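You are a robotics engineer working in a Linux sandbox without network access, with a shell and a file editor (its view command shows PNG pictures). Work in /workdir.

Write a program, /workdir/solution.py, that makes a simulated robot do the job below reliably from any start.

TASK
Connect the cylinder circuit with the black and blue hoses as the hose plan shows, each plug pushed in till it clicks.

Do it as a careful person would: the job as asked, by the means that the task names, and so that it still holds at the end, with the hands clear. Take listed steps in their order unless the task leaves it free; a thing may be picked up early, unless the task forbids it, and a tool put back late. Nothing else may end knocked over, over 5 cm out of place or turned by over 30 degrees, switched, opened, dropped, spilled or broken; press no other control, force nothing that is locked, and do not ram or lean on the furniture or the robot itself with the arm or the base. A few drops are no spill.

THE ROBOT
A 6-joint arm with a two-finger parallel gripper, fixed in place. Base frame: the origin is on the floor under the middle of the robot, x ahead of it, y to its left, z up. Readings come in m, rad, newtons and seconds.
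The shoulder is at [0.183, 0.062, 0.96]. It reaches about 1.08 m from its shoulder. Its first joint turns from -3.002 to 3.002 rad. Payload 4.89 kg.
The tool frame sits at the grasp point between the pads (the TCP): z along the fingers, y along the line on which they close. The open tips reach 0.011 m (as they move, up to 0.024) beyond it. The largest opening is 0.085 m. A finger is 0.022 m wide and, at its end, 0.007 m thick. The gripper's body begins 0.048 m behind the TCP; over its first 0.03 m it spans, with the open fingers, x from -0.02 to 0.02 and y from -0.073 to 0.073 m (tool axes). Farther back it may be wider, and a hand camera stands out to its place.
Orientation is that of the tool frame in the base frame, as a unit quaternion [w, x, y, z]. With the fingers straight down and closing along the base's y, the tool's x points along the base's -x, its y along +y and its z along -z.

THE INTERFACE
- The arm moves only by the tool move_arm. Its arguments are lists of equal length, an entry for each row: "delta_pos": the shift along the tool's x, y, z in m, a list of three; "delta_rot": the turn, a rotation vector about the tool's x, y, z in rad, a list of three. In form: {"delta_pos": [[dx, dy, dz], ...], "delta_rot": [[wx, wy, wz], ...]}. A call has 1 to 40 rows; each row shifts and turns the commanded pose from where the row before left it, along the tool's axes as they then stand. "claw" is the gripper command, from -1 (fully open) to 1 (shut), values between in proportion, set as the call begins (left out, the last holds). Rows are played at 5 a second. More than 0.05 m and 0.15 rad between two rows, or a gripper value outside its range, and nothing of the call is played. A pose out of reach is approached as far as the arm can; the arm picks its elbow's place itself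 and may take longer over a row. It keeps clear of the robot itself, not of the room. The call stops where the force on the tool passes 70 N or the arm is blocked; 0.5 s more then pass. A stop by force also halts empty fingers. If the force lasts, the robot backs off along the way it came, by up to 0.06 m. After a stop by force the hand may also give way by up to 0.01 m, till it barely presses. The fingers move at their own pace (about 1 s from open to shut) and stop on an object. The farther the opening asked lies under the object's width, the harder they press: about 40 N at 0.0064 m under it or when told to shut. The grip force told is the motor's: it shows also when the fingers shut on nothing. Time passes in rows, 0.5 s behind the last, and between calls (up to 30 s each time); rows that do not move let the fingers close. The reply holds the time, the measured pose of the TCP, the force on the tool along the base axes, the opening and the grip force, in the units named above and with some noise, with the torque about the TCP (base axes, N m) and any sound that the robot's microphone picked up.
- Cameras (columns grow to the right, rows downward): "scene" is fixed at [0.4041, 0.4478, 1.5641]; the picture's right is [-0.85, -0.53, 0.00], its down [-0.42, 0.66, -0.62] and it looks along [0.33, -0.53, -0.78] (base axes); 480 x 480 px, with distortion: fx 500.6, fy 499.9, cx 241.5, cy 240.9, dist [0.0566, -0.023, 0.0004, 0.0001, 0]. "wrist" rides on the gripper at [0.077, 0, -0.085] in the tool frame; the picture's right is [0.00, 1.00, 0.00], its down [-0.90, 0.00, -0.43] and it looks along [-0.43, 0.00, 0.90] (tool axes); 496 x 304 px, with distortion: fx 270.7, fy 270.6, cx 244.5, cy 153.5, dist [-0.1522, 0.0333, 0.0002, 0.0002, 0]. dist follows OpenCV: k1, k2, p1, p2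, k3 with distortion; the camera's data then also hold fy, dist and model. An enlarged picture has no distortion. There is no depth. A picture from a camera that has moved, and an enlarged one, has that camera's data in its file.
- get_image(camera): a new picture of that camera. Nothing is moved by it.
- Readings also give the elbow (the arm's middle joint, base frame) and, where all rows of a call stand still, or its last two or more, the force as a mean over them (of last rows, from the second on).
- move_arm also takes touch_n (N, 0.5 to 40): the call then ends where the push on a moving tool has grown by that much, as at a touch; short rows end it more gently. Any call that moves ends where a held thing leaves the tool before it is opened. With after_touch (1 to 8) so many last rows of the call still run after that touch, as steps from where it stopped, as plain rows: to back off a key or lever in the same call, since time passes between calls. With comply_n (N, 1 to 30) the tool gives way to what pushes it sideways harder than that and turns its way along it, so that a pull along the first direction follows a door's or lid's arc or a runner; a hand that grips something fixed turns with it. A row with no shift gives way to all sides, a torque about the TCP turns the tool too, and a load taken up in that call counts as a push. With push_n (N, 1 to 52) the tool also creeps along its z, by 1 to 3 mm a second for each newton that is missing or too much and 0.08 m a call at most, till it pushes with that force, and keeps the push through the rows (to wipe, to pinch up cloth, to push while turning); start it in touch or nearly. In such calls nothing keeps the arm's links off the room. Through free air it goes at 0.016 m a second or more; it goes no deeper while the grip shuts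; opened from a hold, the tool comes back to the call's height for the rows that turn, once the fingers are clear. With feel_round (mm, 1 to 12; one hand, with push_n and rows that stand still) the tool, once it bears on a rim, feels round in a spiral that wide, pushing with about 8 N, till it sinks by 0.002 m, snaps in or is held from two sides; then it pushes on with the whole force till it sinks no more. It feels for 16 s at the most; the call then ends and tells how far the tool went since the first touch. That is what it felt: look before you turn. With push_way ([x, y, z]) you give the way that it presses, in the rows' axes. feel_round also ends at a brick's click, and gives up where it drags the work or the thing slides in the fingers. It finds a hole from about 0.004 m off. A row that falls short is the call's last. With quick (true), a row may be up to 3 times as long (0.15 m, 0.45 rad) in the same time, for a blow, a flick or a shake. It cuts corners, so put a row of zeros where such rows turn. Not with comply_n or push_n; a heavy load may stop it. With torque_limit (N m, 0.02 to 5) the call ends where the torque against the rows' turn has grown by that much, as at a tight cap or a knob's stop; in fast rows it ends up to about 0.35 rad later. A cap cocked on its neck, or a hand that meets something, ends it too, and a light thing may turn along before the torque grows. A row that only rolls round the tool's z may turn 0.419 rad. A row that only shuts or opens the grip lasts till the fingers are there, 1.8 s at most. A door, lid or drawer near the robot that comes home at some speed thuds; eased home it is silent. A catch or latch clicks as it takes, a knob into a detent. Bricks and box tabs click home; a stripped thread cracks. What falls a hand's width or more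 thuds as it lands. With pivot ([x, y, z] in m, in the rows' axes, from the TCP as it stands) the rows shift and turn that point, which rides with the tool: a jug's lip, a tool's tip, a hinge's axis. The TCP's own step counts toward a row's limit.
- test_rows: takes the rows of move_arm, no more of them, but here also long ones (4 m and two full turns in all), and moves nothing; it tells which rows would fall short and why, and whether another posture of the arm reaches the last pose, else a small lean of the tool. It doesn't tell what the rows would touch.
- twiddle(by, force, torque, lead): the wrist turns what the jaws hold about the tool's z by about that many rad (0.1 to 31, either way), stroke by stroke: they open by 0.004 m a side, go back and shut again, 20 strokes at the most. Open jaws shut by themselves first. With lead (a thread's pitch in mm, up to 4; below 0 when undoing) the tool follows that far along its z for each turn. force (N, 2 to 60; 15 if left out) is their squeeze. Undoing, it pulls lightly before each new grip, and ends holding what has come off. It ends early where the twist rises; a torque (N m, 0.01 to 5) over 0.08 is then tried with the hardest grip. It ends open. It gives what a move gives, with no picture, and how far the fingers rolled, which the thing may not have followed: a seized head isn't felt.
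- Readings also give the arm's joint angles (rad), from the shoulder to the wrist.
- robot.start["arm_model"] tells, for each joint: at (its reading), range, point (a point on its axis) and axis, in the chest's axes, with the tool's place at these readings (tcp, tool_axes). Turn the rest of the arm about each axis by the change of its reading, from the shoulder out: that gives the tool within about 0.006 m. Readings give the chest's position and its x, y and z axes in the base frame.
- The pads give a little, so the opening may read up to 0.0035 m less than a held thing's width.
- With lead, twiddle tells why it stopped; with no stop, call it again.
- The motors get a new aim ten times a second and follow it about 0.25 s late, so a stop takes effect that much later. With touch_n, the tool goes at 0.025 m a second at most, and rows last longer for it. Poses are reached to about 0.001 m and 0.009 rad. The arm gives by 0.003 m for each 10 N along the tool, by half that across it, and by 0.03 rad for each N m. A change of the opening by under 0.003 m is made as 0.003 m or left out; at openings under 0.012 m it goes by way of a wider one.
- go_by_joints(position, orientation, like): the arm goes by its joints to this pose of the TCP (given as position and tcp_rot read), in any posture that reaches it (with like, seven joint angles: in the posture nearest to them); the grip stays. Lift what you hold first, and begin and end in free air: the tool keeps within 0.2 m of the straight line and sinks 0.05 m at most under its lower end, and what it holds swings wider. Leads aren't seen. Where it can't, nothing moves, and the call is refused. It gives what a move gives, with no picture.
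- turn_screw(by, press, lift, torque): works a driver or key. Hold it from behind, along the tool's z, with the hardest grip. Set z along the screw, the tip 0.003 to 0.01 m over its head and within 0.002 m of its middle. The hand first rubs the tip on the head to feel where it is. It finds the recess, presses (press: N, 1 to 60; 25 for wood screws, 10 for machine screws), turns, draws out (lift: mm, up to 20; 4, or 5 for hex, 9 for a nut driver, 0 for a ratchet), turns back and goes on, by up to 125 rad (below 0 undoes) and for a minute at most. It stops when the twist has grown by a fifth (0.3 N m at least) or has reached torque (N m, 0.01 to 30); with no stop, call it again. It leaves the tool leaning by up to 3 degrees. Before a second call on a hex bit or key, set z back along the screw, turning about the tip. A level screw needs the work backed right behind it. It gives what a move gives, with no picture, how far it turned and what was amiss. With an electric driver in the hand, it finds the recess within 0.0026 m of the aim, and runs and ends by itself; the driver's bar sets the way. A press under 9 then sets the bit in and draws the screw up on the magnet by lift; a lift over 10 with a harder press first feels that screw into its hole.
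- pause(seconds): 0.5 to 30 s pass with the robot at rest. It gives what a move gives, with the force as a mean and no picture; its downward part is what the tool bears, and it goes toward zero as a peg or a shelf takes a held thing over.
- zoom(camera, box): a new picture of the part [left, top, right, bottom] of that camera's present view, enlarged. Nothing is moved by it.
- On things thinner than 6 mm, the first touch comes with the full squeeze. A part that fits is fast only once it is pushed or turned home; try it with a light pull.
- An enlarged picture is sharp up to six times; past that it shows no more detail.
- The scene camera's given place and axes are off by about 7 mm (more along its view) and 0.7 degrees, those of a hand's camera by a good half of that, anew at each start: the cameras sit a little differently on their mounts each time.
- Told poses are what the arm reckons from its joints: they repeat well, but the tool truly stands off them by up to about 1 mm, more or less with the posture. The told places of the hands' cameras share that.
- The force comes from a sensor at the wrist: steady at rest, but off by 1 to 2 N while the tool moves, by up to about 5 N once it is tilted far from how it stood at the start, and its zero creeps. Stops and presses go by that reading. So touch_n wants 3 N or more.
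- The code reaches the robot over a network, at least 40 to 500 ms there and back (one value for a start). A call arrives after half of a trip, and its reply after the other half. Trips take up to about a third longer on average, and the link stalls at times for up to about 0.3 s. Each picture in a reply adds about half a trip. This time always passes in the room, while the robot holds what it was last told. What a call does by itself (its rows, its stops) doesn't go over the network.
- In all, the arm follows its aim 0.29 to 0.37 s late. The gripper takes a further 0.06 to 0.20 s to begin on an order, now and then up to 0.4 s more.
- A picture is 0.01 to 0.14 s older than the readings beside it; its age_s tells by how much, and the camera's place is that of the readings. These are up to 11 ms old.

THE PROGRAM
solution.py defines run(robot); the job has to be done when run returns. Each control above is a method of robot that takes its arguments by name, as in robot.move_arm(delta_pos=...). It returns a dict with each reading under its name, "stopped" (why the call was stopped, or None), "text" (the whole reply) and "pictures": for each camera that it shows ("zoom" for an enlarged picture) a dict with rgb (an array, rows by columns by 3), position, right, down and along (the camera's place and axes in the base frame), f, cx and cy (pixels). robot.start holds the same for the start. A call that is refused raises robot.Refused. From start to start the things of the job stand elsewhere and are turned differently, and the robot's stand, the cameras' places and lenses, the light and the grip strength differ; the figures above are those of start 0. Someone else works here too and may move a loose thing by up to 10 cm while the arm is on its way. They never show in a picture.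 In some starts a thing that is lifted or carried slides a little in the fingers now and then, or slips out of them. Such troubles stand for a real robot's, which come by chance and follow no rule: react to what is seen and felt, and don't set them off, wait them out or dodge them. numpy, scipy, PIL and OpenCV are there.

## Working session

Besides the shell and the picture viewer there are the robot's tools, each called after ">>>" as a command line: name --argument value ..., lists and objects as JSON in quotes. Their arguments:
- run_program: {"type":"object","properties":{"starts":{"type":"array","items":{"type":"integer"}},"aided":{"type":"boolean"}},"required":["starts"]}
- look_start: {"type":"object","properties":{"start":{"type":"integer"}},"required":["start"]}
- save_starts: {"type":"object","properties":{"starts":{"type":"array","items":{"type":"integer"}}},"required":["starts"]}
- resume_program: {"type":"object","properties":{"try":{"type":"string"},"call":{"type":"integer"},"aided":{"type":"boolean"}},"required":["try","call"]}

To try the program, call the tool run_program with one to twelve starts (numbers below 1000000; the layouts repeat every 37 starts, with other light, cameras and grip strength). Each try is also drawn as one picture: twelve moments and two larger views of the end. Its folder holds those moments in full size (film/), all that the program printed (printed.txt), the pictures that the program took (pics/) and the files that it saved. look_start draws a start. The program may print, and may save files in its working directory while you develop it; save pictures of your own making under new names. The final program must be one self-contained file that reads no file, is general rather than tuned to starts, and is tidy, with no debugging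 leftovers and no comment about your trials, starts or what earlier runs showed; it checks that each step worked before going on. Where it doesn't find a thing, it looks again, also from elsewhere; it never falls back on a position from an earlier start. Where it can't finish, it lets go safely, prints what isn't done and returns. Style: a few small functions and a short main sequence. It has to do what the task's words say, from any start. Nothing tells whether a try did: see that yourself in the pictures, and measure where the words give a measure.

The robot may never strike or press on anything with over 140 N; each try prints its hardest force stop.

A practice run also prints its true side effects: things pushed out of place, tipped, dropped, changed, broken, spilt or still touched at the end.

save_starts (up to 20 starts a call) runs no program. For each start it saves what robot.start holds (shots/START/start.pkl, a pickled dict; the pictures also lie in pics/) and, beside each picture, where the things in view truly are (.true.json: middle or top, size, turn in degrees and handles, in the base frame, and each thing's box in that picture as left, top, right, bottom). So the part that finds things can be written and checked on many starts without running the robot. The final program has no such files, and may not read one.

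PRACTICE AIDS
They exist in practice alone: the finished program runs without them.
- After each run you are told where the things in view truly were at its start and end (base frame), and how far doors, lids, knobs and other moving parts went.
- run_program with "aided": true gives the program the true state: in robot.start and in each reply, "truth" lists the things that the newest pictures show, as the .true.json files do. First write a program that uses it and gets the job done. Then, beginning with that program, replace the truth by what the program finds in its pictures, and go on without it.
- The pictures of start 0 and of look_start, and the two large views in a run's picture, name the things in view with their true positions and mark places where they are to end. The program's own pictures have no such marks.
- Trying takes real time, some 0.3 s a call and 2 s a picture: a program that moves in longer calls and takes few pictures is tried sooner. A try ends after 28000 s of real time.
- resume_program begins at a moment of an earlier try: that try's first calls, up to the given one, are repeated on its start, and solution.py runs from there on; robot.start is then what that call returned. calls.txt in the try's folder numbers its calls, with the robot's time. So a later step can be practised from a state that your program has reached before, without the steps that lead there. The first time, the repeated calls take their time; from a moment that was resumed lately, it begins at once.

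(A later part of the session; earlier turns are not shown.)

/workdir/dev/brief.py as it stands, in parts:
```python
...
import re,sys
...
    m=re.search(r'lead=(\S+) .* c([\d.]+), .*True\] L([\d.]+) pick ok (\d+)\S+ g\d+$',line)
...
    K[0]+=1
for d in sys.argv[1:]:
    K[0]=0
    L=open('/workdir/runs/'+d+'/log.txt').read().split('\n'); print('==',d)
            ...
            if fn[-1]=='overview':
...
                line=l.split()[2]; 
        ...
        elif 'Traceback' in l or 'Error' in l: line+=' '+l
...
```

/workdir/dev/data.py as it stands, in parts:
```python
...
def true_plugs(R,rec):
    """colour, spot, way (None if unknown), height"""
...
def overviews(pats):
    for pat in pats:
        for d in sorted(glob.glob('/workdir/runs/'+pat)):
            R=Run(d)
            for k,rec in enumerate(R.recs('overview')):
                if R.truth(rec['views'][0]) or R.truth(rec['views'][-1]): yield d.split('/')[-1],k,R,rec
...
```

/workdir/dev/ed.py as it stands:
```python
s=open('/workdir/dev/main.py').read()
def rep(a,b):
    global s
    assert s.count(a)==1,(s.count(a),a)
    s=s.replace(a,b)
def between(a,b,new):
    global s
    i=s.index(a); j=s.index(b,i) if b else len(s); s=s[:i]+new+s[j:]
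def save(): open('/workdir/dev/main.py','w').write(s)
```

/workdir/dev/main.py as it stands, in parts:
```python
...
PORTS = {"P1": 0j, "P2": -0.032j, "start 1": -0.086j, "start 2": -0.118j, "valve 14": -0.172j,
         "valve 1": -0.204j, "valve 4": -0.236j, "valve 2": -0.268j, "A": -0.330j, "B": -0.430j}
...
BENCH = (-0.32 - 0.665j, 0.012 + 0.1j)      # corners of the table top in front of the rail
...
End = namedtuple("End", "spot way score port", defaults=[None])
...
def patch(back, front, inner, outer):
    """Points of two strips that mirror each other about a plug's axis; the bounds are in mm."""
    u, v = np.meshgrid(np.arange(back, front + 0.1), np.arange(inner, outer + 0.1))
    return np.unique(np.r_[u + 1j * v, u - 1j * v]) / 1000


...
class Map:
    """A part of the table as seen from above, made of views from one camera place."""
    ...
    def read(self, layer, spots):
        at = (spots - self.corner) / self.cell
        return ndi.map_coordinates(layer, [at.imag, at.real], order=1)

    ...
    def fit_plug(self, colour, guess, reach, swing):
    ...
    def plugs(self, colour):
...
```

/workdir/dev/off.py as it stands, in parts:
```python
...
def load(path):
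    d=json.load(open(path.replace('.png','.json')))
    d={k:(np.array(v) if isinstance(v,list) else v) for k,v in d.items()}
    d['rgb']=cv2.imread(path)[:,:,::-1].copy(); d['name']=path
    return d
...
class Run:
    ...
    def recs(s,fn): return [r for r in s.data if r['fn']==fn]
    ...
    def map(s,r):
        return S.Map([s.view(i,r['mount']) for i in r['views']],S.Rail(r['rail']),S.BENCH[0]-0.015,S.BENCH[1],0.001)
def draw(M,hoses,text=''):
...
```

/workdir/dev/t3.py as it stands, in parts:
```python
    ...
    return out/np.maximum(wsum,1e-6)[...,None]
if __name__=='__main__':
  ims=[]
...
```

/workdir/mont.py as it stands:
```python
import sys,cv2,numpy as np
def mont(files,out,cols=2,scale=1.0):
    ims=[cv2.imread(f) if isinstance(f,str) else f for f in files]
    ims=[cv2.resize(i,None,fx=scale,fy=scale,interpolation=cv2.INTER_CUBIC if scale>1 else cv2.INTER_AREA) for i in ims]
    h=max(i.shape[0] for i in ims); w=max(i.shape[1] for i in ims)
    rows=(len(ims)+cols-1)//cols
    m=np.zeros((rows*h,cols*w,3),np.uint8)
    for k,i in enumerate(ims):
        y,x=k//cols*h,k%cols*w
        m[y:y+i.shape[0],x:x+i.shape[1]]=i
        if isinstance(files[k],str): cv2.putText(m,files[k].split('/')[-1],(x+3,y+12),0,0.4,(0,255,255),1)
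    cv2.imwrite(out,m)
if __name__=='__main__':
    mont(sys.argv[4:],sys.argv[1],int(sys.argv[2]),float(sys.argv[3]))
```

>>> run_program --starts '[37,69,17,31,26,25]' --aided true

```text
start 37: the program ran to its end; ended at 825 s after 420 calls; force stops 0; side effects: none; picture: runs/016_start37/film.png
truly, at the start (base frame, m): black hose middle [0.818, 0.057, 0.743]; black hose plug middle [0.805, 0.186, 0.746], turned -177.0 degrees; black hose plug middle [0.831, -0.072, 0.746], turned -176.0 degrees; black hose middle [0.745, -0.174, 0.743]; black hose plug middle [0.751, -0.045, 0.746], turned 179.0 degrees; black hose plug middle [0.74, -0.304, 0.746], turned 176.0 degrees; blue hose middle [0.769, -0.007, 0.743]; blue hose plug middle [0.725, 0.193, 0.746], turned -172.0 degrees; blue hose plug middle [0.814, -0.207, 0.746], turned -173.0 degrees; blue hose middle [0.713, 0.011, 0.743]; blue hose plug middle [0.663, 0.209, 0.746], turned -171.0 degrees; blue hose plug middle [0.764, -0.187, 0.747], turned -74.0 degrees; blue hose middle [0.597, -0.018, 0.743]; blue hose plug middle [0.585, 0.186, 0.746], turned 178.0 degrees; blue hose plug middle [0.609, -0.222, 0.746], turned 178.0 degrees; coil spring middle [0.633, 0.33, 0.748], turned 120.0 degrees
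truly, at the end (base frame, m): black hose middle [0.787, 0.151, 0.768]; black hose plug middle [0.859, 0.177, 0.778], turned 58.0 degrees; black hose plug middle [0.859, 0.123, 0.778], turned 94.0 degrees; black hose middle [0.787, 0.062, 0.767]; black hose plug middle [0.859, 0.092, 0.777], turned -4.0 degrees; black hose plug middle [0.859, 0.037, 0.778], turned -107.0 degrees; blue hose middle [0.753, -0.07, 0.759]; blue hose plug middle [0.859, -0.026, 0.778], turned 0.0 degrees; blue hose plug middle [0.858, -0.121, 0.778], turned -100.0 degrees; blue hose middle [0.774, 0.082, 0.765]; blue hose plug middle [0.859, 0.209, 0.778], turned -84.0 degrees; blue hose plug middle [0.858, 0.006, 0.778], turned 126.0 degrees; blue hose middle [0.756, -0.135, 0.76]; blue hose plug middle [0.859, -0.058, 0.777], turned 21.0 degrees; blue hose plug middle [0.859, -0.221, 0.778], turned -99.0 degrees
filled 10

start 69: the program ran to its end; ended at 818 s after 389 calls; force stops 0; side effects: none; picture: runs/016_start69/film.png
truly, at the start (base frame, m): black hose middle [0.805, -0.163, 0.743]; black hose plug middle [0.772, -0.038, 0.746], turned -161.0 degrees; black hose plug middle [0.814, -0.291, 0.746], turned 175.0 degrees; black hose middle [0.87, -0.323, 0.743]; black hose plug middle [0.854, -0.194, 0.746], turned -174.0 degrees; black hose plug middle [0.889, -0.451, 0.746], turned -171.0 degrees; blue hose middle [0.886, -0.138, 0.743]; blue hose plug middle [0.848, 0.063, 0.746], turned 179.0 degrees; blue hose plug middle [0.923, -0.339, 0.746], turned -180.0 degrees; blue hose middle [0.727, -0.286, 0.743]; blue hose plug middle [0.724, -0.082, 0.746], turned 170.0 degrees; blue hose plug middle [0.753, -0.489, 0.746], turned -177.0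 degrees; blue hose middle [0.679, -0.136, 0.743]; blue hose plug middle [0.717, 0.065, 0.746], turned 163.0 degrees; blue hose plug middle [0.642, -0.338, 0.746], turned 163.0 degrees
truly, at the end (base frame, m): black hose middle [0.836, 0.004, 0.77]; black hose plug middle [0.909, 0.028, 0.778], turned 17.0 degrees; black hose plug middle [0.909, -0.026, 0.778], turned -63.0 degrees; black hose middle [0.837, -0.091, 0.77]; black hose plug middle [0.909, -0.058, 0.778], turned 166.0 degrees; black hose plug middle [0.909, -0.112, 0.778], turned -93.0 degrees; blue hose middle [0.807, -0.279, 0.76]; blue hose plug middle [0.909, -0.208, 0.778], turned -60.0 degrees; blue hose plug middle [0.908, -0.37, 0.778], turned -171.0 degrees; blue hose middle [0.807, -0.247, 0.758]; blue hose plug middle [0.909, -0.176, 0.778], turned -6.0 degrees; blue hose plug middle [0.909, -0.27, 0.778], turned 168.0 degrees; blue hose middle [0.812, -0.038, 0.758]; blue hose plug middle [0.909, 0.06, 0.778], turned 23.0 degrees; blue hose plug middle [0.909, -0.144, 0.778], turned -84.0 degrees
filled 10

start 17: the program ran to its end; ended at 1047 s after 548 calls; force stops 0; side effects: none; picture: runs/016_start17/film.png
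truly, at the start (base frame, m): black hose middle [0.84, 0.067, 0.743]; black hose plug middle [0.796, 0.189, 0.746], turned -163.0 degrees; black hose plug middle [0.883, -0.055, 0.746], turned 177.0 degrees; black hose middle [0.83, -0.057, 0.744]; black hose plug middle [0.809, 0.071, 0.746], turned -174.0 degrees; black hose plug middle [0.854, -0.185, 0.747], turned -79.0 degrees; blue hose middle [0.841, -0.143, 0.743]; blue hose plug middle [0.879, 0.059, 0.747], turned -102.0 degrees; blue hose plug middle [0.804, -0.344, 0.746], turned 169.0 degrees; blue hose middle [0.72, -0.126, 0.743]; blue hose plug middle [0.715, 0.079, 0.746], turned -176.0 degrees; blue hose plug middle [0.724, -0.33, 0.746], turned -176.0 degrees; blue hose middle [0.706, -0.02, 0.743]; blue hose plug middle [0.709, 0.185, 0.746], turned 174.0 degrees; blue hose plug middle [0.694, -0.224, 0.746], turned 168.0 degrees
truly, at the end (base frame, m): black hose middle [0.845, 0.078, 0.764]; black hose plug middle [0.908, 0.127, 0.778], turned 29.0 degrees; black hose plug middle [0.909, 0.073, 0.778], turned 119.0 degrees; black hose middle [0.836, 0.01, 0.773]; black hose plug middle [0.909, 0.042, 0.778], turned -90.0 degrees; black hose plug middle [0.908, -0.012, 0.779], turned -91.0 degrees; blue hose middle [0.807, -0.18, 0.759]; blue hose plug middle [0.908, -0.108, 0.779], turned 159.0 degrees; blue hose plug middle [0.909, -0.27, 0.778], turned -90.0 degrees; blue hose middle [0.801, -0.116, 0.759]; blue hose plug middle [0.907, -0.076, 0.778], turned -172.0 degrees; blue hose plug middle [0.909, -0.17, 0.778], turned 90.0 degrees; blue hose middle [0.811, 0.06, 0.759]; blue hose plug middle [0.908, 0.159, 0.778], turned -98.0 degrees; blue hose plug middle [0.909, -0.044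, 0.778], turned -79.0 degrees
filled 10

start 31: the program ran to its end; ended at 840 s after 425 calls; force stops 0; side effects: none; picture: runs/016_start31/film.png
truly, at the start (base frame, m): black hose middle [0.856, -0.01, 0.744]; black hose plug middle [0.841, 0.118, 0.746], turned 170.0 degrees; black hose plug middle [0.864, -0.139, 0.747], turned -100.0 degrees; black hose middle [0.847, -0.08, 0.744]; black hose plug middle [0.896, 0.038, 0.746], turned 153.0 degrees; black hose plug middle [0.778, -0.19, 0.747], turned -126.0 degrees; blue hose middle [0.781, -0.093, 0.743]; blue hose plug middle [0.749, 0.108, 0.747], turned -92.0 degrees; blue hose plug middle [0.809, -0.295, 0.746], turned 180.0 degrees; blue hose middle [0.749, -0.003, 0.743]; blue hose plug middle [0.769, 0.199, 0.746], turned -174.0 degrees; blue hose plug middle [0.724, -0.205, 0.746], turned 174.0 degrees; blue hose middle [0.766, -0.212, 0.743]; blue hose plug middle [0.788, -0.009, 0.747], turned -101.0 degrees; blue hose plug middle [0.76, -0.416, 0.746], turned 175.0 degrees
truly, at the end (base frame, m): black hose middle [0.836, 0.103, 0.77]; black hose plug middle [0.909, 0.128, 0.778], turned 23.0 degrees; black hose plug middle [0.908, 0.074, 0.779], turned -83.0 degrees; black hose middle [0.836, 0.013, 0.77]; black hose plug middle [0.909, 0.042, 0.778], turned -89.0 degrees; black hose plug middle [0.908, -0.012, 0.778], turned -90.0 degrees; blue hose middle [0.811, -0.103, 0.757]; blue hose plug middle [0.909, -0.076, 0.778], turned -133.0 degrees; blue hose plug middle [0.908, -0.17, 0.777], turned 166.0 degrees; blue hose middle [0.813, 0.049, 0.758]; blue hose plug middle [0.908, 0.16, 0.778], turned 91.0 degrees; blue hose plug middle [0.909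, -0.045, 0.778], turned 151.0 degrees; blue hose middle [0.807, -0.184, 0.759]; blue hose plug middle [0.909, -0.108, 0.778], turned -73.0 degrees; blue hose plug middle [0.909, -0.27, 0.778], turned -89.0 degrees
filled 10

start 26: the program ran to its end; ended at 840 s after 433 calls; force stops 0; side effects: none; picture: runs/016_start26/film.png
truly, at the start (base frame, m): black hose middle [0.707, 0.043, 0.743]; black hose plug middle [0.693, 0.172, 0.746], turned -176.0 degrees; black hose plug middle [0.71, -0.085, 0.746], turned 173.0 degrees; black hose middle [0.698, -0.016, 0.744]; black hose plug middle [0.743, 0.105, 0.746], turned -105.0 degrees; black hose plug middle [0.648, -0.135, 0.746], turned 159.0 degrees; blue hose middle [0.568, -0.178, 0.743]; blue hose plug middle [0.636, 0.015, 0.746], turned 167.0 degrees; blue hose plug middle [0.496, -0.369, 0.746], turned 172.0 degrees; blue hose middle [0.517, -0.196, 0.744]; blue hose plug middle [0.527, 0.004, 0.746], turned 162.0 degrees; blue hose plug middle [0.568, -0.39, 0.746], turned -136.0 degrees; blue hose middle [0.608, -0.118, 0.744]; blue hose plug middle [0.621, 0.08, 0.746], turned 151.0 degrees; blue hose plug middle [0.62, -0.321, 0.746], turned 171.0 degrees
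truly, at the end (base frame, m): black hose middle [0.691, 0.085, 0.766]; black hose plug middle [0.758, 0.127, 0.778], turned 60.0 degrees; black hose plug middle [0.759, 0.074, 0.778], turned -138.0 degrees; black hose middle [0.687, 0.009, 0.769]; black hose plug middle [0.759, 0.042, 0.778], turned -34.0 degrees; black hose plug middle [0.759, -0.012, 0.778], turned -169.0 degrees; blue hose middle [0.653, -0.122, 0.758]; blue hose plug middle [0.759, -0.076, 0.778], turned -66.0 degrees; blue hose plug middle [0.759, -0.17, 0.778], turned -150.0 degrees; blue hose middle [0.657, -0.195, 0.759]; blue hose plug middle [0.759, -0.108, 0.778], turned 79.0 degrees; blue hose plug middle [0.759, -0.27, 0.778], turned 95.0 degrees; blue hose middle [0.662, 0.061, 0.758]; blue hose plug middle [0.759, 0.16, 0.778], turned -2.0 degrees; blue hose plug middle [0.759, -0.044, 0.778], turned 90.0 degrees
filled 10

start 25: the program ran to its end; ended at 634 s after 371 calls; force stops 0; side effects: none; picture: runs/016_start25/film.png
truly, at the start (base frame, m): black hose middle [0.852, -0.159, 0.743]; black hose plug middle [0.828, -0.031, 0.746], turned -172.0 degrees; black hose plug middle [0.876, -0.286, 0.746], turned -172.0 degrees; black hose middle [0.776, -0.22, 0.743]; black hose plug middle [0.759, -0.091, 0.746], turned -178.0 degrees; black hose plug middle [0.807, -0.345, 0.746], turned -163.0 degrees; blue hose middle [0.752, -0.239, 0.743]; blue hose plug middle [0.739, -0.034, 0.746], turned 175.0 degrees; blue hose plug middle [0.772, -0.443, 0.746], turned -180.0 degrees; blue hose middle [0.675, -0.133, 0.743]; blue hose plug middle [0.63, 0.067, 0.746], turned -170.0 degrees; blue hose plug middle [0.721, -0.333, 0.746], turned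 -169.0 degrees; blue hose middle [0.697, -0.36, 0.743]; blue hose plug middle [0.705, -0.157, 0.747], turned -103.0 degrees; blue hose plug middle [0.714, -0.563, 0.746], turned -180.0 degrees; coil spring middle [0.683, 0.21, 0.748], turned 50.0 degrees
truly, at the end (base frame, m): black hose middle [0.837, -0.045, 0.769]; black hose plug middle [0.909, -0.022, 0.778], turned 30.0 degrees; black hose plug middle [0.909, -0.076, 0.778], turned -105.0 degrees; black hose middle [0.837, -0.139, 0.767]; black hose plug middle [0.909, -0.108, 0.778], turned 127.0 degrees; black hose plug middle [0.909, -0.162, 0.778], turned -93.0 degrees; blue hose middle [0.812, -0.088, 0.758]; blue hose plug middle [0.909, 0.01, 0.778], turned 91.0 degrees; blue hose plug middle [0.909, -0.194, 0.778], turned -179.0 degrees; blue hose middle [0.805, -0.265, 0.758]; blue hose plug middle [0.909, -0.226, 0.778], turned 57.0 degrees; blue hose plug middle [0.909, -0.32, 0.778], turned 89.0 degrees; blue hose middle [0.806, -0.336, 0.76]; blue hose plug middle [0.908, -0.258, 0.779], turned -160.0 degrees; blue hose plug middle [0.909, -0.42, 0.778], turned -75.0 degrees
filled 10
```

```bash
cd /workdir; python3 - <<'E'
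s=open('dev/brief.py').read()
s=s.replace("if line: print(line)","if line: show(line)").replace("    print(line)\n","    show(line); print('   clean:',CL[0]); CL[0]=0\n")
s=s.replace("for d in sys.argv[1:]:","""CL=[0]; K=[0]
def show(line):
    m=re.search(r'lead=(\\S+) .* c([\\d.]+), .*True\\] L([\\d.]+) pick ok (\\d+)\\S+ g\\d+$',line)
    if m and float(m[1].strip(']'))>10 and float(m[3])>1.8 and int(m[4])<24: CL[0]+=1
    else: print(K[0],line.replace('lead=inf] ',''))
    K[0]+=1
for d in sys.argv[1:]:
    K[0]=0""")
open('dev/brief.py','w').write(s)
E
python3 dev/brief.py $(ls runs | grep ^016)
```

```text
== 016_start17
Rail(0.9184+0.1606j,0.7385,0.0024)
1 @43 lead=16.1 [black -91.2-220.6j,-93deg,0.00 c6.6, start 1, 0.0000] SHIFT_HOSE
2 @58 lead=15.7 [black -39.5-207.5j,-66deg,0.00 c7.2, start 1, 0.0000] SHIFT_HOSE
3 @73 lead=2.00 [black -156.4-194.8j,-109deg,0.00 c6.8, start 1, 0.0000] SHIFT_HOSE
4 @85 lead=7.61 [black -163.1-191.8j,-111deg,0.00 c7.0, start 1, 0.0000] SHIFT_HOSE
5 @100 lead=5.24 [black -65.3-206.9j,-69deg,0.00 c8.8, start 1, 0.0000] SHIFT_HOSE
6 @115 lead=21.2 [black -101.7-211.4j,-77deg,1.72 c8.6, start 1, False] SHIFT_HOSE [STOP carry:  in row 7: the force on the tool changed by a]
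9 @194 lead=26.9 [black -102.4-304.7j,-74deg,1.92 c3.8, valve 14, False] SHIFT_HOSE
11 @240 [blue -104.5-58.4j,86deg,2.27 c4.7, P1, False] SHIFT_HOSE
13 @286 lead=27.6 [blue -214.4-315.0j,-99deg,1.82 c2.6, valve 1, False] SHIFT_HOSE
15 @333 [blue -72.4-164.5j,80deg,2.17 c2.0, valve 4, False] SHIFT_HOSE
18 @411 [blue -83.2-234.6j,70deg,2.07 c2.8, valve 2, False] SHIFT_HOSE [STOP carry:  in row 6: the force on the tool c]
19 @425 [blue -173.8-194.6j,70deg,2.28 c2.5, valve 2, False] SHIFT_HOSE
20 @440 [blue -194.9-159.4j,102deg,2.33 c2.6, valve 2, True] L2.13 pick MISS 35(0,4) g38
21 @478 [blue -195.4-151.7j,96deg,2.33 c2.4, valve 2, True] L2.20 pick ok 29(-1,3) g38
23 @543 lead=inf]
   clean: 9
== 016_start25
Rail(0.9197+0.0087j,0.7393,-0.0040)
2 @75 [black -159.0-100.8j,93deg,2.21 c2.4, start 2, False] SHIFT_HOSE
8 @252 lead=6.52 [blue -190.4-329.8j,-64deg,1.92 c14.7, A, True] L2.13 pick ok 20(4,-1) g38
9 @285 [blue -145.9-220.0j,42deg,1.81 c9.4, valve 2, False] SHIFT_HOSE
12 @366 lead=inf]
   clean: 9
== 016_start26
Rail(0.7686+0.1613j,0.7388,0.0039)
0 @11 [black -75.0+13.0j,90deg,2.21 c2.4, P2, True] L2.13 pick ok 25(-2,0) g32
1 @46 lead=21.4 [black -57.3-225.3j,-65deg,1.81 c8.8, start 1, False] SHIFT_HOSE
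2 @61 lead=0.98 [black -241.7-98.4j,-162deg,1.74 c5.4, start 1, True] SHIFT_HOSE
4 @109 [black -58.7-12.4j,39deg,0.00 c8.3, start 2, 0.0000] SHIFT_HOSE
5 @124 [black -84.9-136.5j,84deg,2.20 c3.3, start 2, False] SHIFT_HOSE
10 @269 [blue -131.0-141.4j,72deg,1.99 c16.0, valve 4, False] SHIFT_HOSE
12 @317 lead=14.7 [blue -263.0-424.0j,-90deg,1.90 c15.8, A, False] SHIFT_HOSE
13 @332 lead=7.76 [blue -154.4-535.3j,-83deg,2.10 c8.1, A, True] L2.17 pick ok 18(-2,1) g32
16 @428 lead=inf]
   clean: 8
== 016_start31
Rail(0.9189+0.1598j,0.7391,-0.0004)
1 @43 lead=20.2 [black -64.6-232.5j,-74deg,1.81 c10.0, start 1, False] SHIFT_HOSE
3 @89 [black -20.0-116.7j,61deg,2.14 c12.1, start 2, False] SHIFT_HOSE
5 @137 lead=14.4 [black -188.4-276.8j,-117deg,1.45 c14.4, valve 14, False] SHIFT_HOSE
8 @215 lead=6.78 [blue -191.5-327.3j,-104deg,1.77 c17.9, valve 1, True] L2.14 pick ok 18(0,1) g33
9 @247 [blue -168.7-48.4j,103deg,2.22 c12.9, valve 4, False] SHIFT_HOSE
12 @327 [blue -121.4-167.0j,74deg,1.95 c10.6, valve 2, False] SHIFT_HOSE [STOP carry:  in row 8: the force on the tool changed by a]
13 @341 [blue -146.8-280.0j,60deg,1.98 c10.6, valve 2, False] SHIFT_HOSE
16 @420 lead=inf]
   clean: 9
== 016_start37
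Rail(0.8684+0.2102j,0.7402,-0.0002)
2 @77 [black -119.4-253.8j,91deg,1.93 c7.1, start 2, False] SHIFT_HOSE
3 @92 [black -212.2-267.7j,121deg,1.74 c9.9, start 2, False] SHIFT_HOSE
5 @140 lead=9.42 [black -138.3-312.4j,-98deg,1.39 c19.1, valve 14, False] SHIFT_HOSE
9 @253 [blue -144.9-15.4j,103deg,2.12 c25.8, valve 4, False] SHIFT_HOSE
11 @301 lead=2.84 [blue -40.6-412.3j,-22deg,1.82 c27.4, A, True] SHIFT_HOSE
12 @316 lead=6.41 [blue -82.5-476.4j,-28deg,1.99 c24.5, A, True] L2.11 pick ok 20(0,1) g37
14 @382 lead=6.18 [blue -256.3-455.2j,-70deg,1.89 c24.4, B, True] L2.12 pick ok 20(-1,-1) g38
15 @415 lead=inf]
   clean: 8
== 016_start69
Rail(0.9196+0.0593j,0.7399,-0.0011)
4 @139 [blue -69.0+7.0j,90deg,1.55 c18.9, P1, False] RAKE
5 @150 [blue -69.0+6.0j,90deg,1.54 c18.6, P1, False] RAKE
6 @162 [blue -71.7-3.6j,79deg,1.81 c20.7, P1, False] SHIFT_HOSE
8 @209 lead=4.61 [blue -249.2-290.1j,-106deg,1.79 c10.9, valve 1, True] L2.17 pick ok 19(1,2) g31
10 @273 lead=20.5 [blue -168.3-539.2j,-84deg,1.87 c10.0, A, False] SHIFT_HOSE
11 @288 lead=7.33 [blue -109.4-523.6j,-64deg,2.11 c9.4, A, True] L2.18 pick ok 19(2,1) g30
14 @384 lead=inf]
   clean: 8
```

```bash
cd /workdir/dev; cat > t8.py <<'E'
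from off import *
ims=[]
for d in sys.argv[2:]:
    d,_,sel=d.partition(':'); R=Run('/workdir/runs/'+d)
    for k in sel.split(','):
        rec=R.recs('overview')[int(k)]; M=R.map(rec)
        ims.append(draw(M,[],f'{d} {k}'))
        M.rgb=np.dstack([M.ink['black'],M.ink['black']*0+0.3*M.edges,M.ink['blue']])*1.8
        ims.append(draw(M,[]))
mont(ims,'/workdir/pics/a.png',2,float(sys.argv[1]))
E
python3 t8.py 0.9 016_start17:3 016_start37:11 016_start31:5 016_start69:8
```

```text
(no output)
```

View /workdir/pics/a.png

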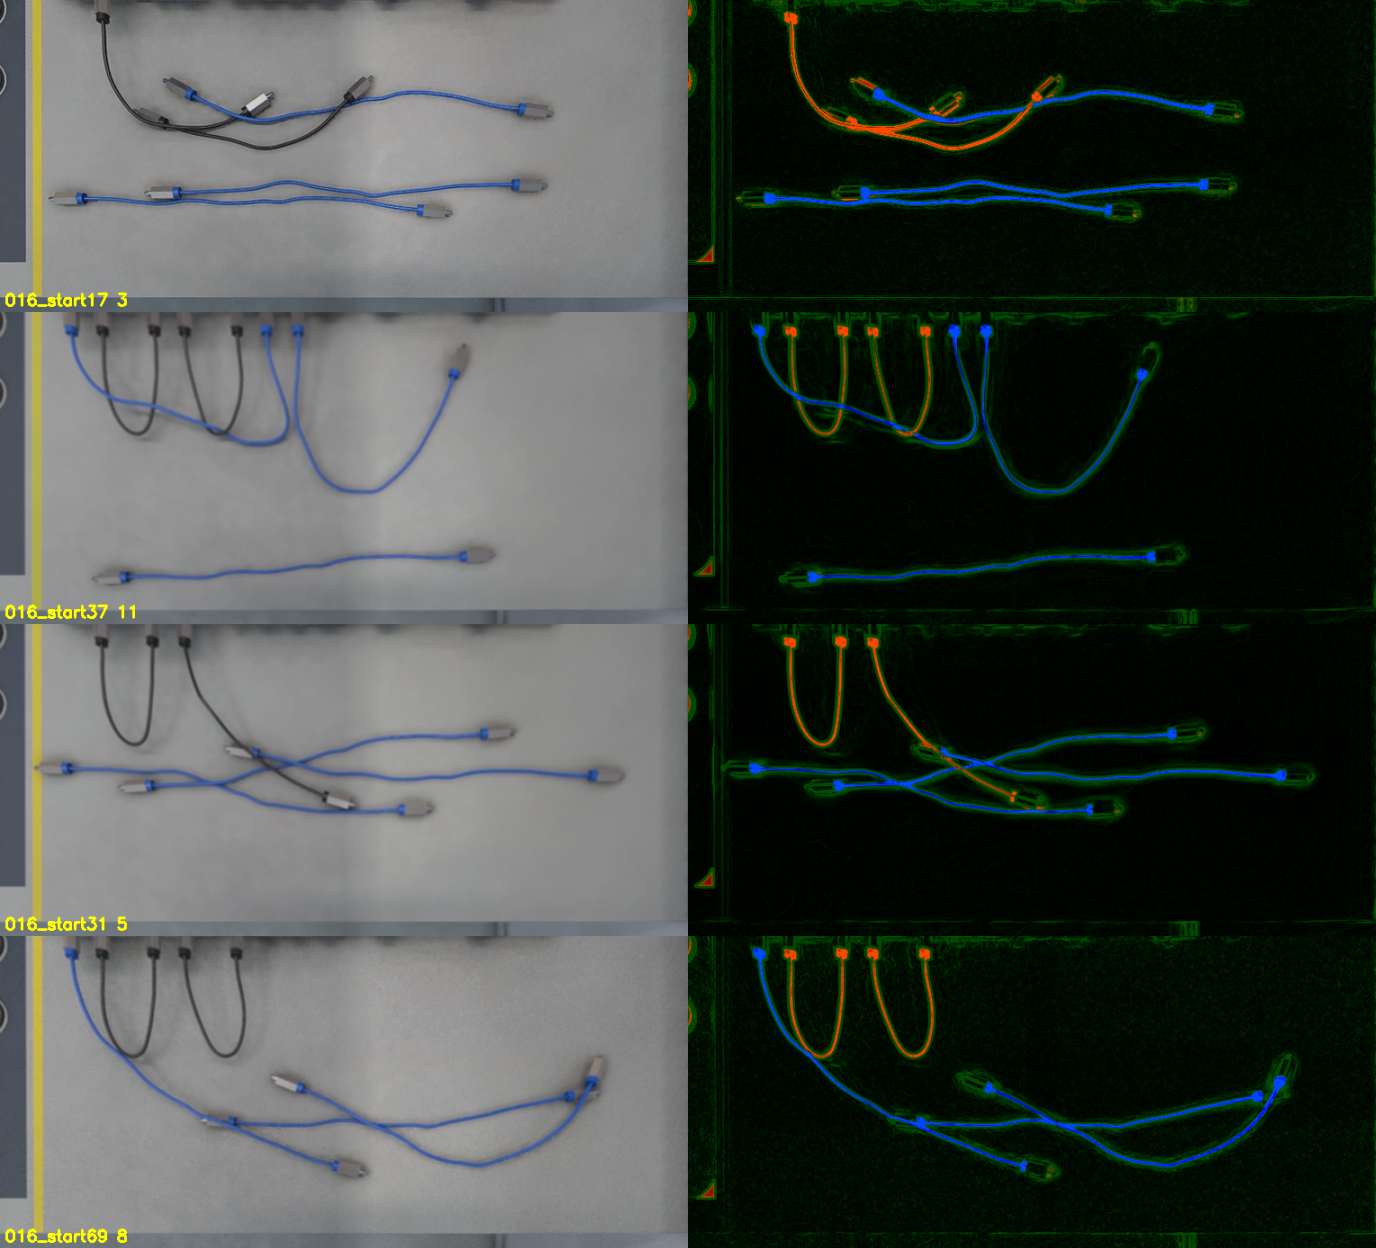

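```bash
cd /workdir/dev; nproc; free -g | head -2; python3 -c "import sklearn" 2>&1; cat > cache.py <<'E'
from data import *
out=[]
for d,k,R,rec in overviews(sys.argv[1:]):
    M=R.map(rec); out.append(dict(d=d,k=k,rgb=M.rgb.astype(np.float16),T=true_plugs(R,rec),filled=rec['filled'],eye=M.eye,eh=M.eye_height))
pickle.dump(out,open('/tmp/cache.pkl','wb')); print(len(out))
E
python3 cache.py '014_*' '015_*' '016_*'; cat > t9.py <<'E'
from data import *
from scipy import ndimage as ndi
C=pickle.load(open('/tmp/cache.pkl','rb')); seen={}
for c in C:
    if seen.get(c['d'][4:],0)>=2 or c['k'] not in (0,9): continue
    seen[c['d'][4:]]=seen.get(c['d'][4:],0)+1
    rgb=c['rgb'].astype(np.float32); grey=(rgb.max(-1)*100).clip(1,255); dark=-np.log(grey/cv2.medianBlur(grey.astype(np.uint8),41))
    dark=ndi.gaussian_filter(dark,0.7); bl=ndi.gaussian_filter(np.log(rgb[...,2]/rgb[...,0]),0.7)
    top=lambda a,n: np.sort(a.ravel())[-n]
    print(c['d'],c['k'],'dark',np.round([top(dark,n) for n in(150,400,800,1500)],2),'blue',np.round([top(bl,n) for n in(300,1000,2000,4000)],2),'dark on blue',np.round(np.percentile(dark[bl>top(bl,4000)],[50,95]),2))
R=Run('../runs/016_start37'); ims=[cv2.imdecode(R.pics[i]['png'],1)[100:250,150:350,::-1] for i in (6,10,11)]; mont(ims,'../pics/a.png',3,2)
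E
python3 t9.py
```

```text
2
               total        used        free      shared  buff/cache   available
Mem:               3           0           3           0           0           3
Traceback (most recent call last):
  File "<string>", line 1, in <module>
    import sklearn
ModuleNotFoundError: No module named 'sklearn'
184
014_start0 0 dark [0.98 0.87 0.77 0.65] blue [1.05 0.86 0.79 0.61] dark on blue [-0.03  0.14]
014_start0 9 dark [1.07 0.93 0.77 0.62] blue [1.04 0.84 0.78 0.59] dark on blue [-0.03  0.11]
014_start9 0 dark [1.12 1.02 0.91 0.78] blue [1.13 0.95 0.86 0.67] dark on blue [-0.03  0.13]
014_start9 9 dark [1.06 0.94 0.8  0.66] blue [1.32 0.94 0.84 0.7 ] dark on blue [-0.09  0.13]
015_start28 0 dark [1.03 0.92 0.79 0.63] blue [1.07 0.89 0.8  0.61] dark on blue [-0.04  0.08]
015_start28 9 dark [0.96 0.73 0.66 0.56] blue [1.19 0.91 0.8  0.62] dark on blue [-0.06  0.09]
015_start32 0 dark [1.07 0.95 0.85 0.7 ] blue [1.07 0.85 0.77 0.6 ] dark on blue [-0.02  0.15]
015_start32 9 dark [1.   0.79 0.71 0.6 ] blue [1.01 0.84 0.77 0.58] dark on blue [-0.02  0.14]
015_start5 0 dark [0.99 0.87 0.77 0.66] blue [1.11 0.87 0.8  0.62] dark on blue [-0.02  0.26]
015_start5 9 dark [1.01 0.85 0.73 0.61] blue [1.11 0.86 0.77 0.59] dark on blue [-0.02  0.15]
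016_start17 0 dark [1.42 1.26 1.09 0.88] blue [1.23 1.04 0.96 0.78] dark on blue [-0.01  0.31]
016_start17 9 dark [1.35 1.21 1.07 0.87] blue [1.22 1.02 0.94 0.77] dark on blue [-0.01  0.27]
016_start25 0 dark [1.02 0.87 0.79 0.66] blue [1.08 0.87 0.78 0.59] dark on blue [-0.02  0.15]
016_start25 9 dark [0.93 0.77 0.68 0.56] blue [1.26 0.93 0.79 0.63] dark on blue [-0.06  0.12]
016_start26 0 dark [0.98 0.8  0.71 0.6 ] blue [1.08 0.85 0.75 0.56] dark on blue [-0.03  0.14]
016_start26 9 dark [0.91 0.68 0.59 0.5 ] blue [1.13 0.87 0.75 0.58] dark on blue [-0.04  0.13]
016_start31 0 dark [0.88 0.77 0.66 0.56] blue [1.01 0.78 0.7  0.54] dark on blue [-0.02  0.14]
016_start31 9 dark [0.92 0.76 0.65 0.54] blue [1.13 0.85 0.74 0.58] dark on blue [-0.03  0.17]
016_start37 0 dark [0.91 0.79 0.7  0.57] blue [0.96 0.74 0.66 0.52] dark on blue [-0.02  0.17]
016_start37 9 dark [0.86 0.62 0.54 0.46] blue [1.03 0.76 0.69 0.54] dark on blue [-0.04  0.14]
016_start69 0 dark [0.98 0.87 0.79 0.65] blue [1.01 0.82 0.74 0.57] dark on blue [-0.03  0.11]
016_start69 9 dark [0.92 0.73 0.65 0.56] blue [1.19 0.87 0.77 0.59] dark on blue [-0.05  0.13]
```

View /workdir/pics/a.png

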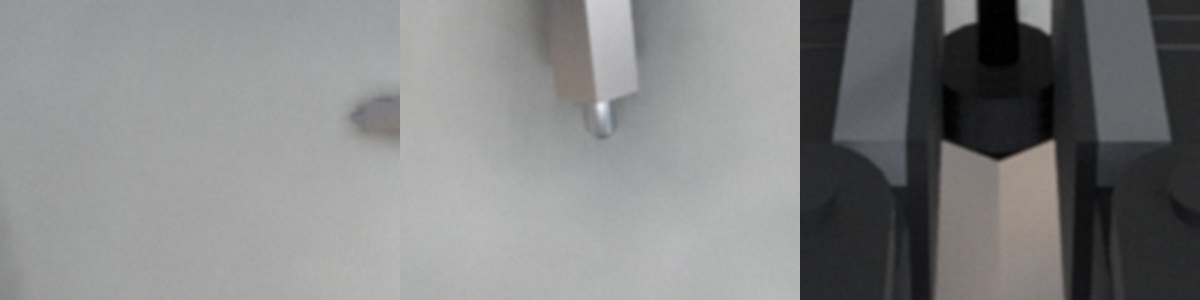

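```bash
cd /workdir/dev; python3 - <<'E'
from ed import *
between('        grey = (rgb.mean(-1)','    def read(','''        self.develop(rgb)

    def develop(self, rgb, low=0.4, high=0.9):
        cell = self.cell
        bright = (rgb.max(-1) * 100).clip(1, 255)
        dark = np.log(cv2.medianBlur(bright.astype(np.uint8), int(0.02 / cell) * 2 + 1) / bright)
        tints = {"black": dark, "blue": np.log(rgb[..., 2] / rgb[..., 0])}
        self.tint = {colour: tint / np.clip(np.quantile(tint, 0.997), 0.6, 1.4) for colour, tint in tints.items()}
        self.ink = {colour: ((tint - low) / (high - low)).clip(0, 1) for colour, tint in self.tint.items()}
        self.edges = (ndi.gaussian_gradient_magnitude(dark, 0.0007 / cell) * 0.02 / cell).clip(0, 1)

''')
save()
E
cat > fitw.py <<'E'
from data import *
from scipy.optimize import minimize
from scipy import ndimage as ndi
C=pickle.load(open('/tmp/cache.pkl','rb'))
def cmap(c,*a):
    M=S.Map.__new__(S.Map); M.corner,M.cell,M.eye,M.eye_height=S.BENCH[0]-0.015,0.001,c['eye'],c['eh']
    M.rgb=c['rgb'].astype(np.float32); h,w=M.rgb.shape[:2]; M.spots=M.corner+M.cell*(np.arange(w)+1j*np.arange(h)[:,None]); M.develop(M.rgb,*a); return M
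STR=[(-20,-15,3,5),(-20,-15,0,2),(-20,-15,8,10),(-34,-22,0,1),(-32,-24,4,7),(-12,-2,0,4),(-1,9,0,4),(-12,9,5,8),(-12,9,11,13),(12,19,0,2),(12,19,5,8),(23,29,0,4)]
PT=[S.patch(*s) for s in STR]
def feats(M,c,p):
    o='blue' if c=='black' else 'black'
    L=[M.ink[c],M.tint[c].clip(-0.3,1.2),M.edges,M.ink[o]]
    return np.array([[M.read(l,p.spot+p.way*s).mean() for s in PT] for l in L]).ravel()
if __name__=='__main__':
    X=[];Y=[];I=[]; rng=np.random.default_rng(0)
    for c in C[::1]:
        M=cmap(c)
        for col in('black','blue'):
            T=[t for t in c['T'] if t[0]==col and t[3]<0.02 and t[1].imag<0.07 and t[2] is not None]
            for t in T:
                p=M.fit_plug(col,S.End(t[1],t[2],0),0.003,0.1); X.append(feats(M,col,p)); Y.append(1); I.append((c['d'],c['k'],col,p.score,p.spot))
                for du,dv,da in((4,0,0),(-4,0,0),(0,3.5,0),(0,0,0.45)):
                    sg=rng.choice([-1,1]); w=p.way*np.exp(1j*da*sg); q=S.End(p.spot-0.017*p.way+p.way*(du+1j*dv*sg)/1000+0.017*w,w,0)
                    X.append(feats(M,col,q)); Y.append(-1); I.append((c['d'],c['k'],col,0,q.spot))
            if c['k']%2: continue
            for p in M.plugs(col):
                if any(abs(p.spot-S.PORTS[q])<0.04 for q in c['filled']) or any(abs(p.spot-t[1])<0.012 for t in c['T'] if t[0]==col): continue
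                X.append(feats(M,col,p)); Y.append(0); I.append((c['d'],c['k'],col,p.score,p.spot))
    pickle.dump((np.array(X),np.array(Y),I),open('/tmp/feat.pkl','wb'))
    Y=np.array(Y)
    for col in('black','blue'):
        s=np.array([i[3] for i in I]); m=np.array([i[2]==col for i in I])
        print(col,'true',np.percentile(s[m&(Y==1)],[0,1,2,5,25,50]),'false',(m&(Y==0)).sum(),np.sort(s[m&(Y==0)])[::-1][[0,2,5,10]])
E
time python3 fitw.py
```

```text
black true [0.8748 1.4459 1.4914 1.6352 1.8363 1.932 ] false 157 [1.9543 1.9271 1.8039 1.713 ]
blue true [0.7169 1.7415 1.7941 1.8748 2.06   2.1305] false 175 [1.9813 1.9591 1.9374 1.7214]
real	4m48.059s
user	4m39.131s
sys	0m7.096s
```

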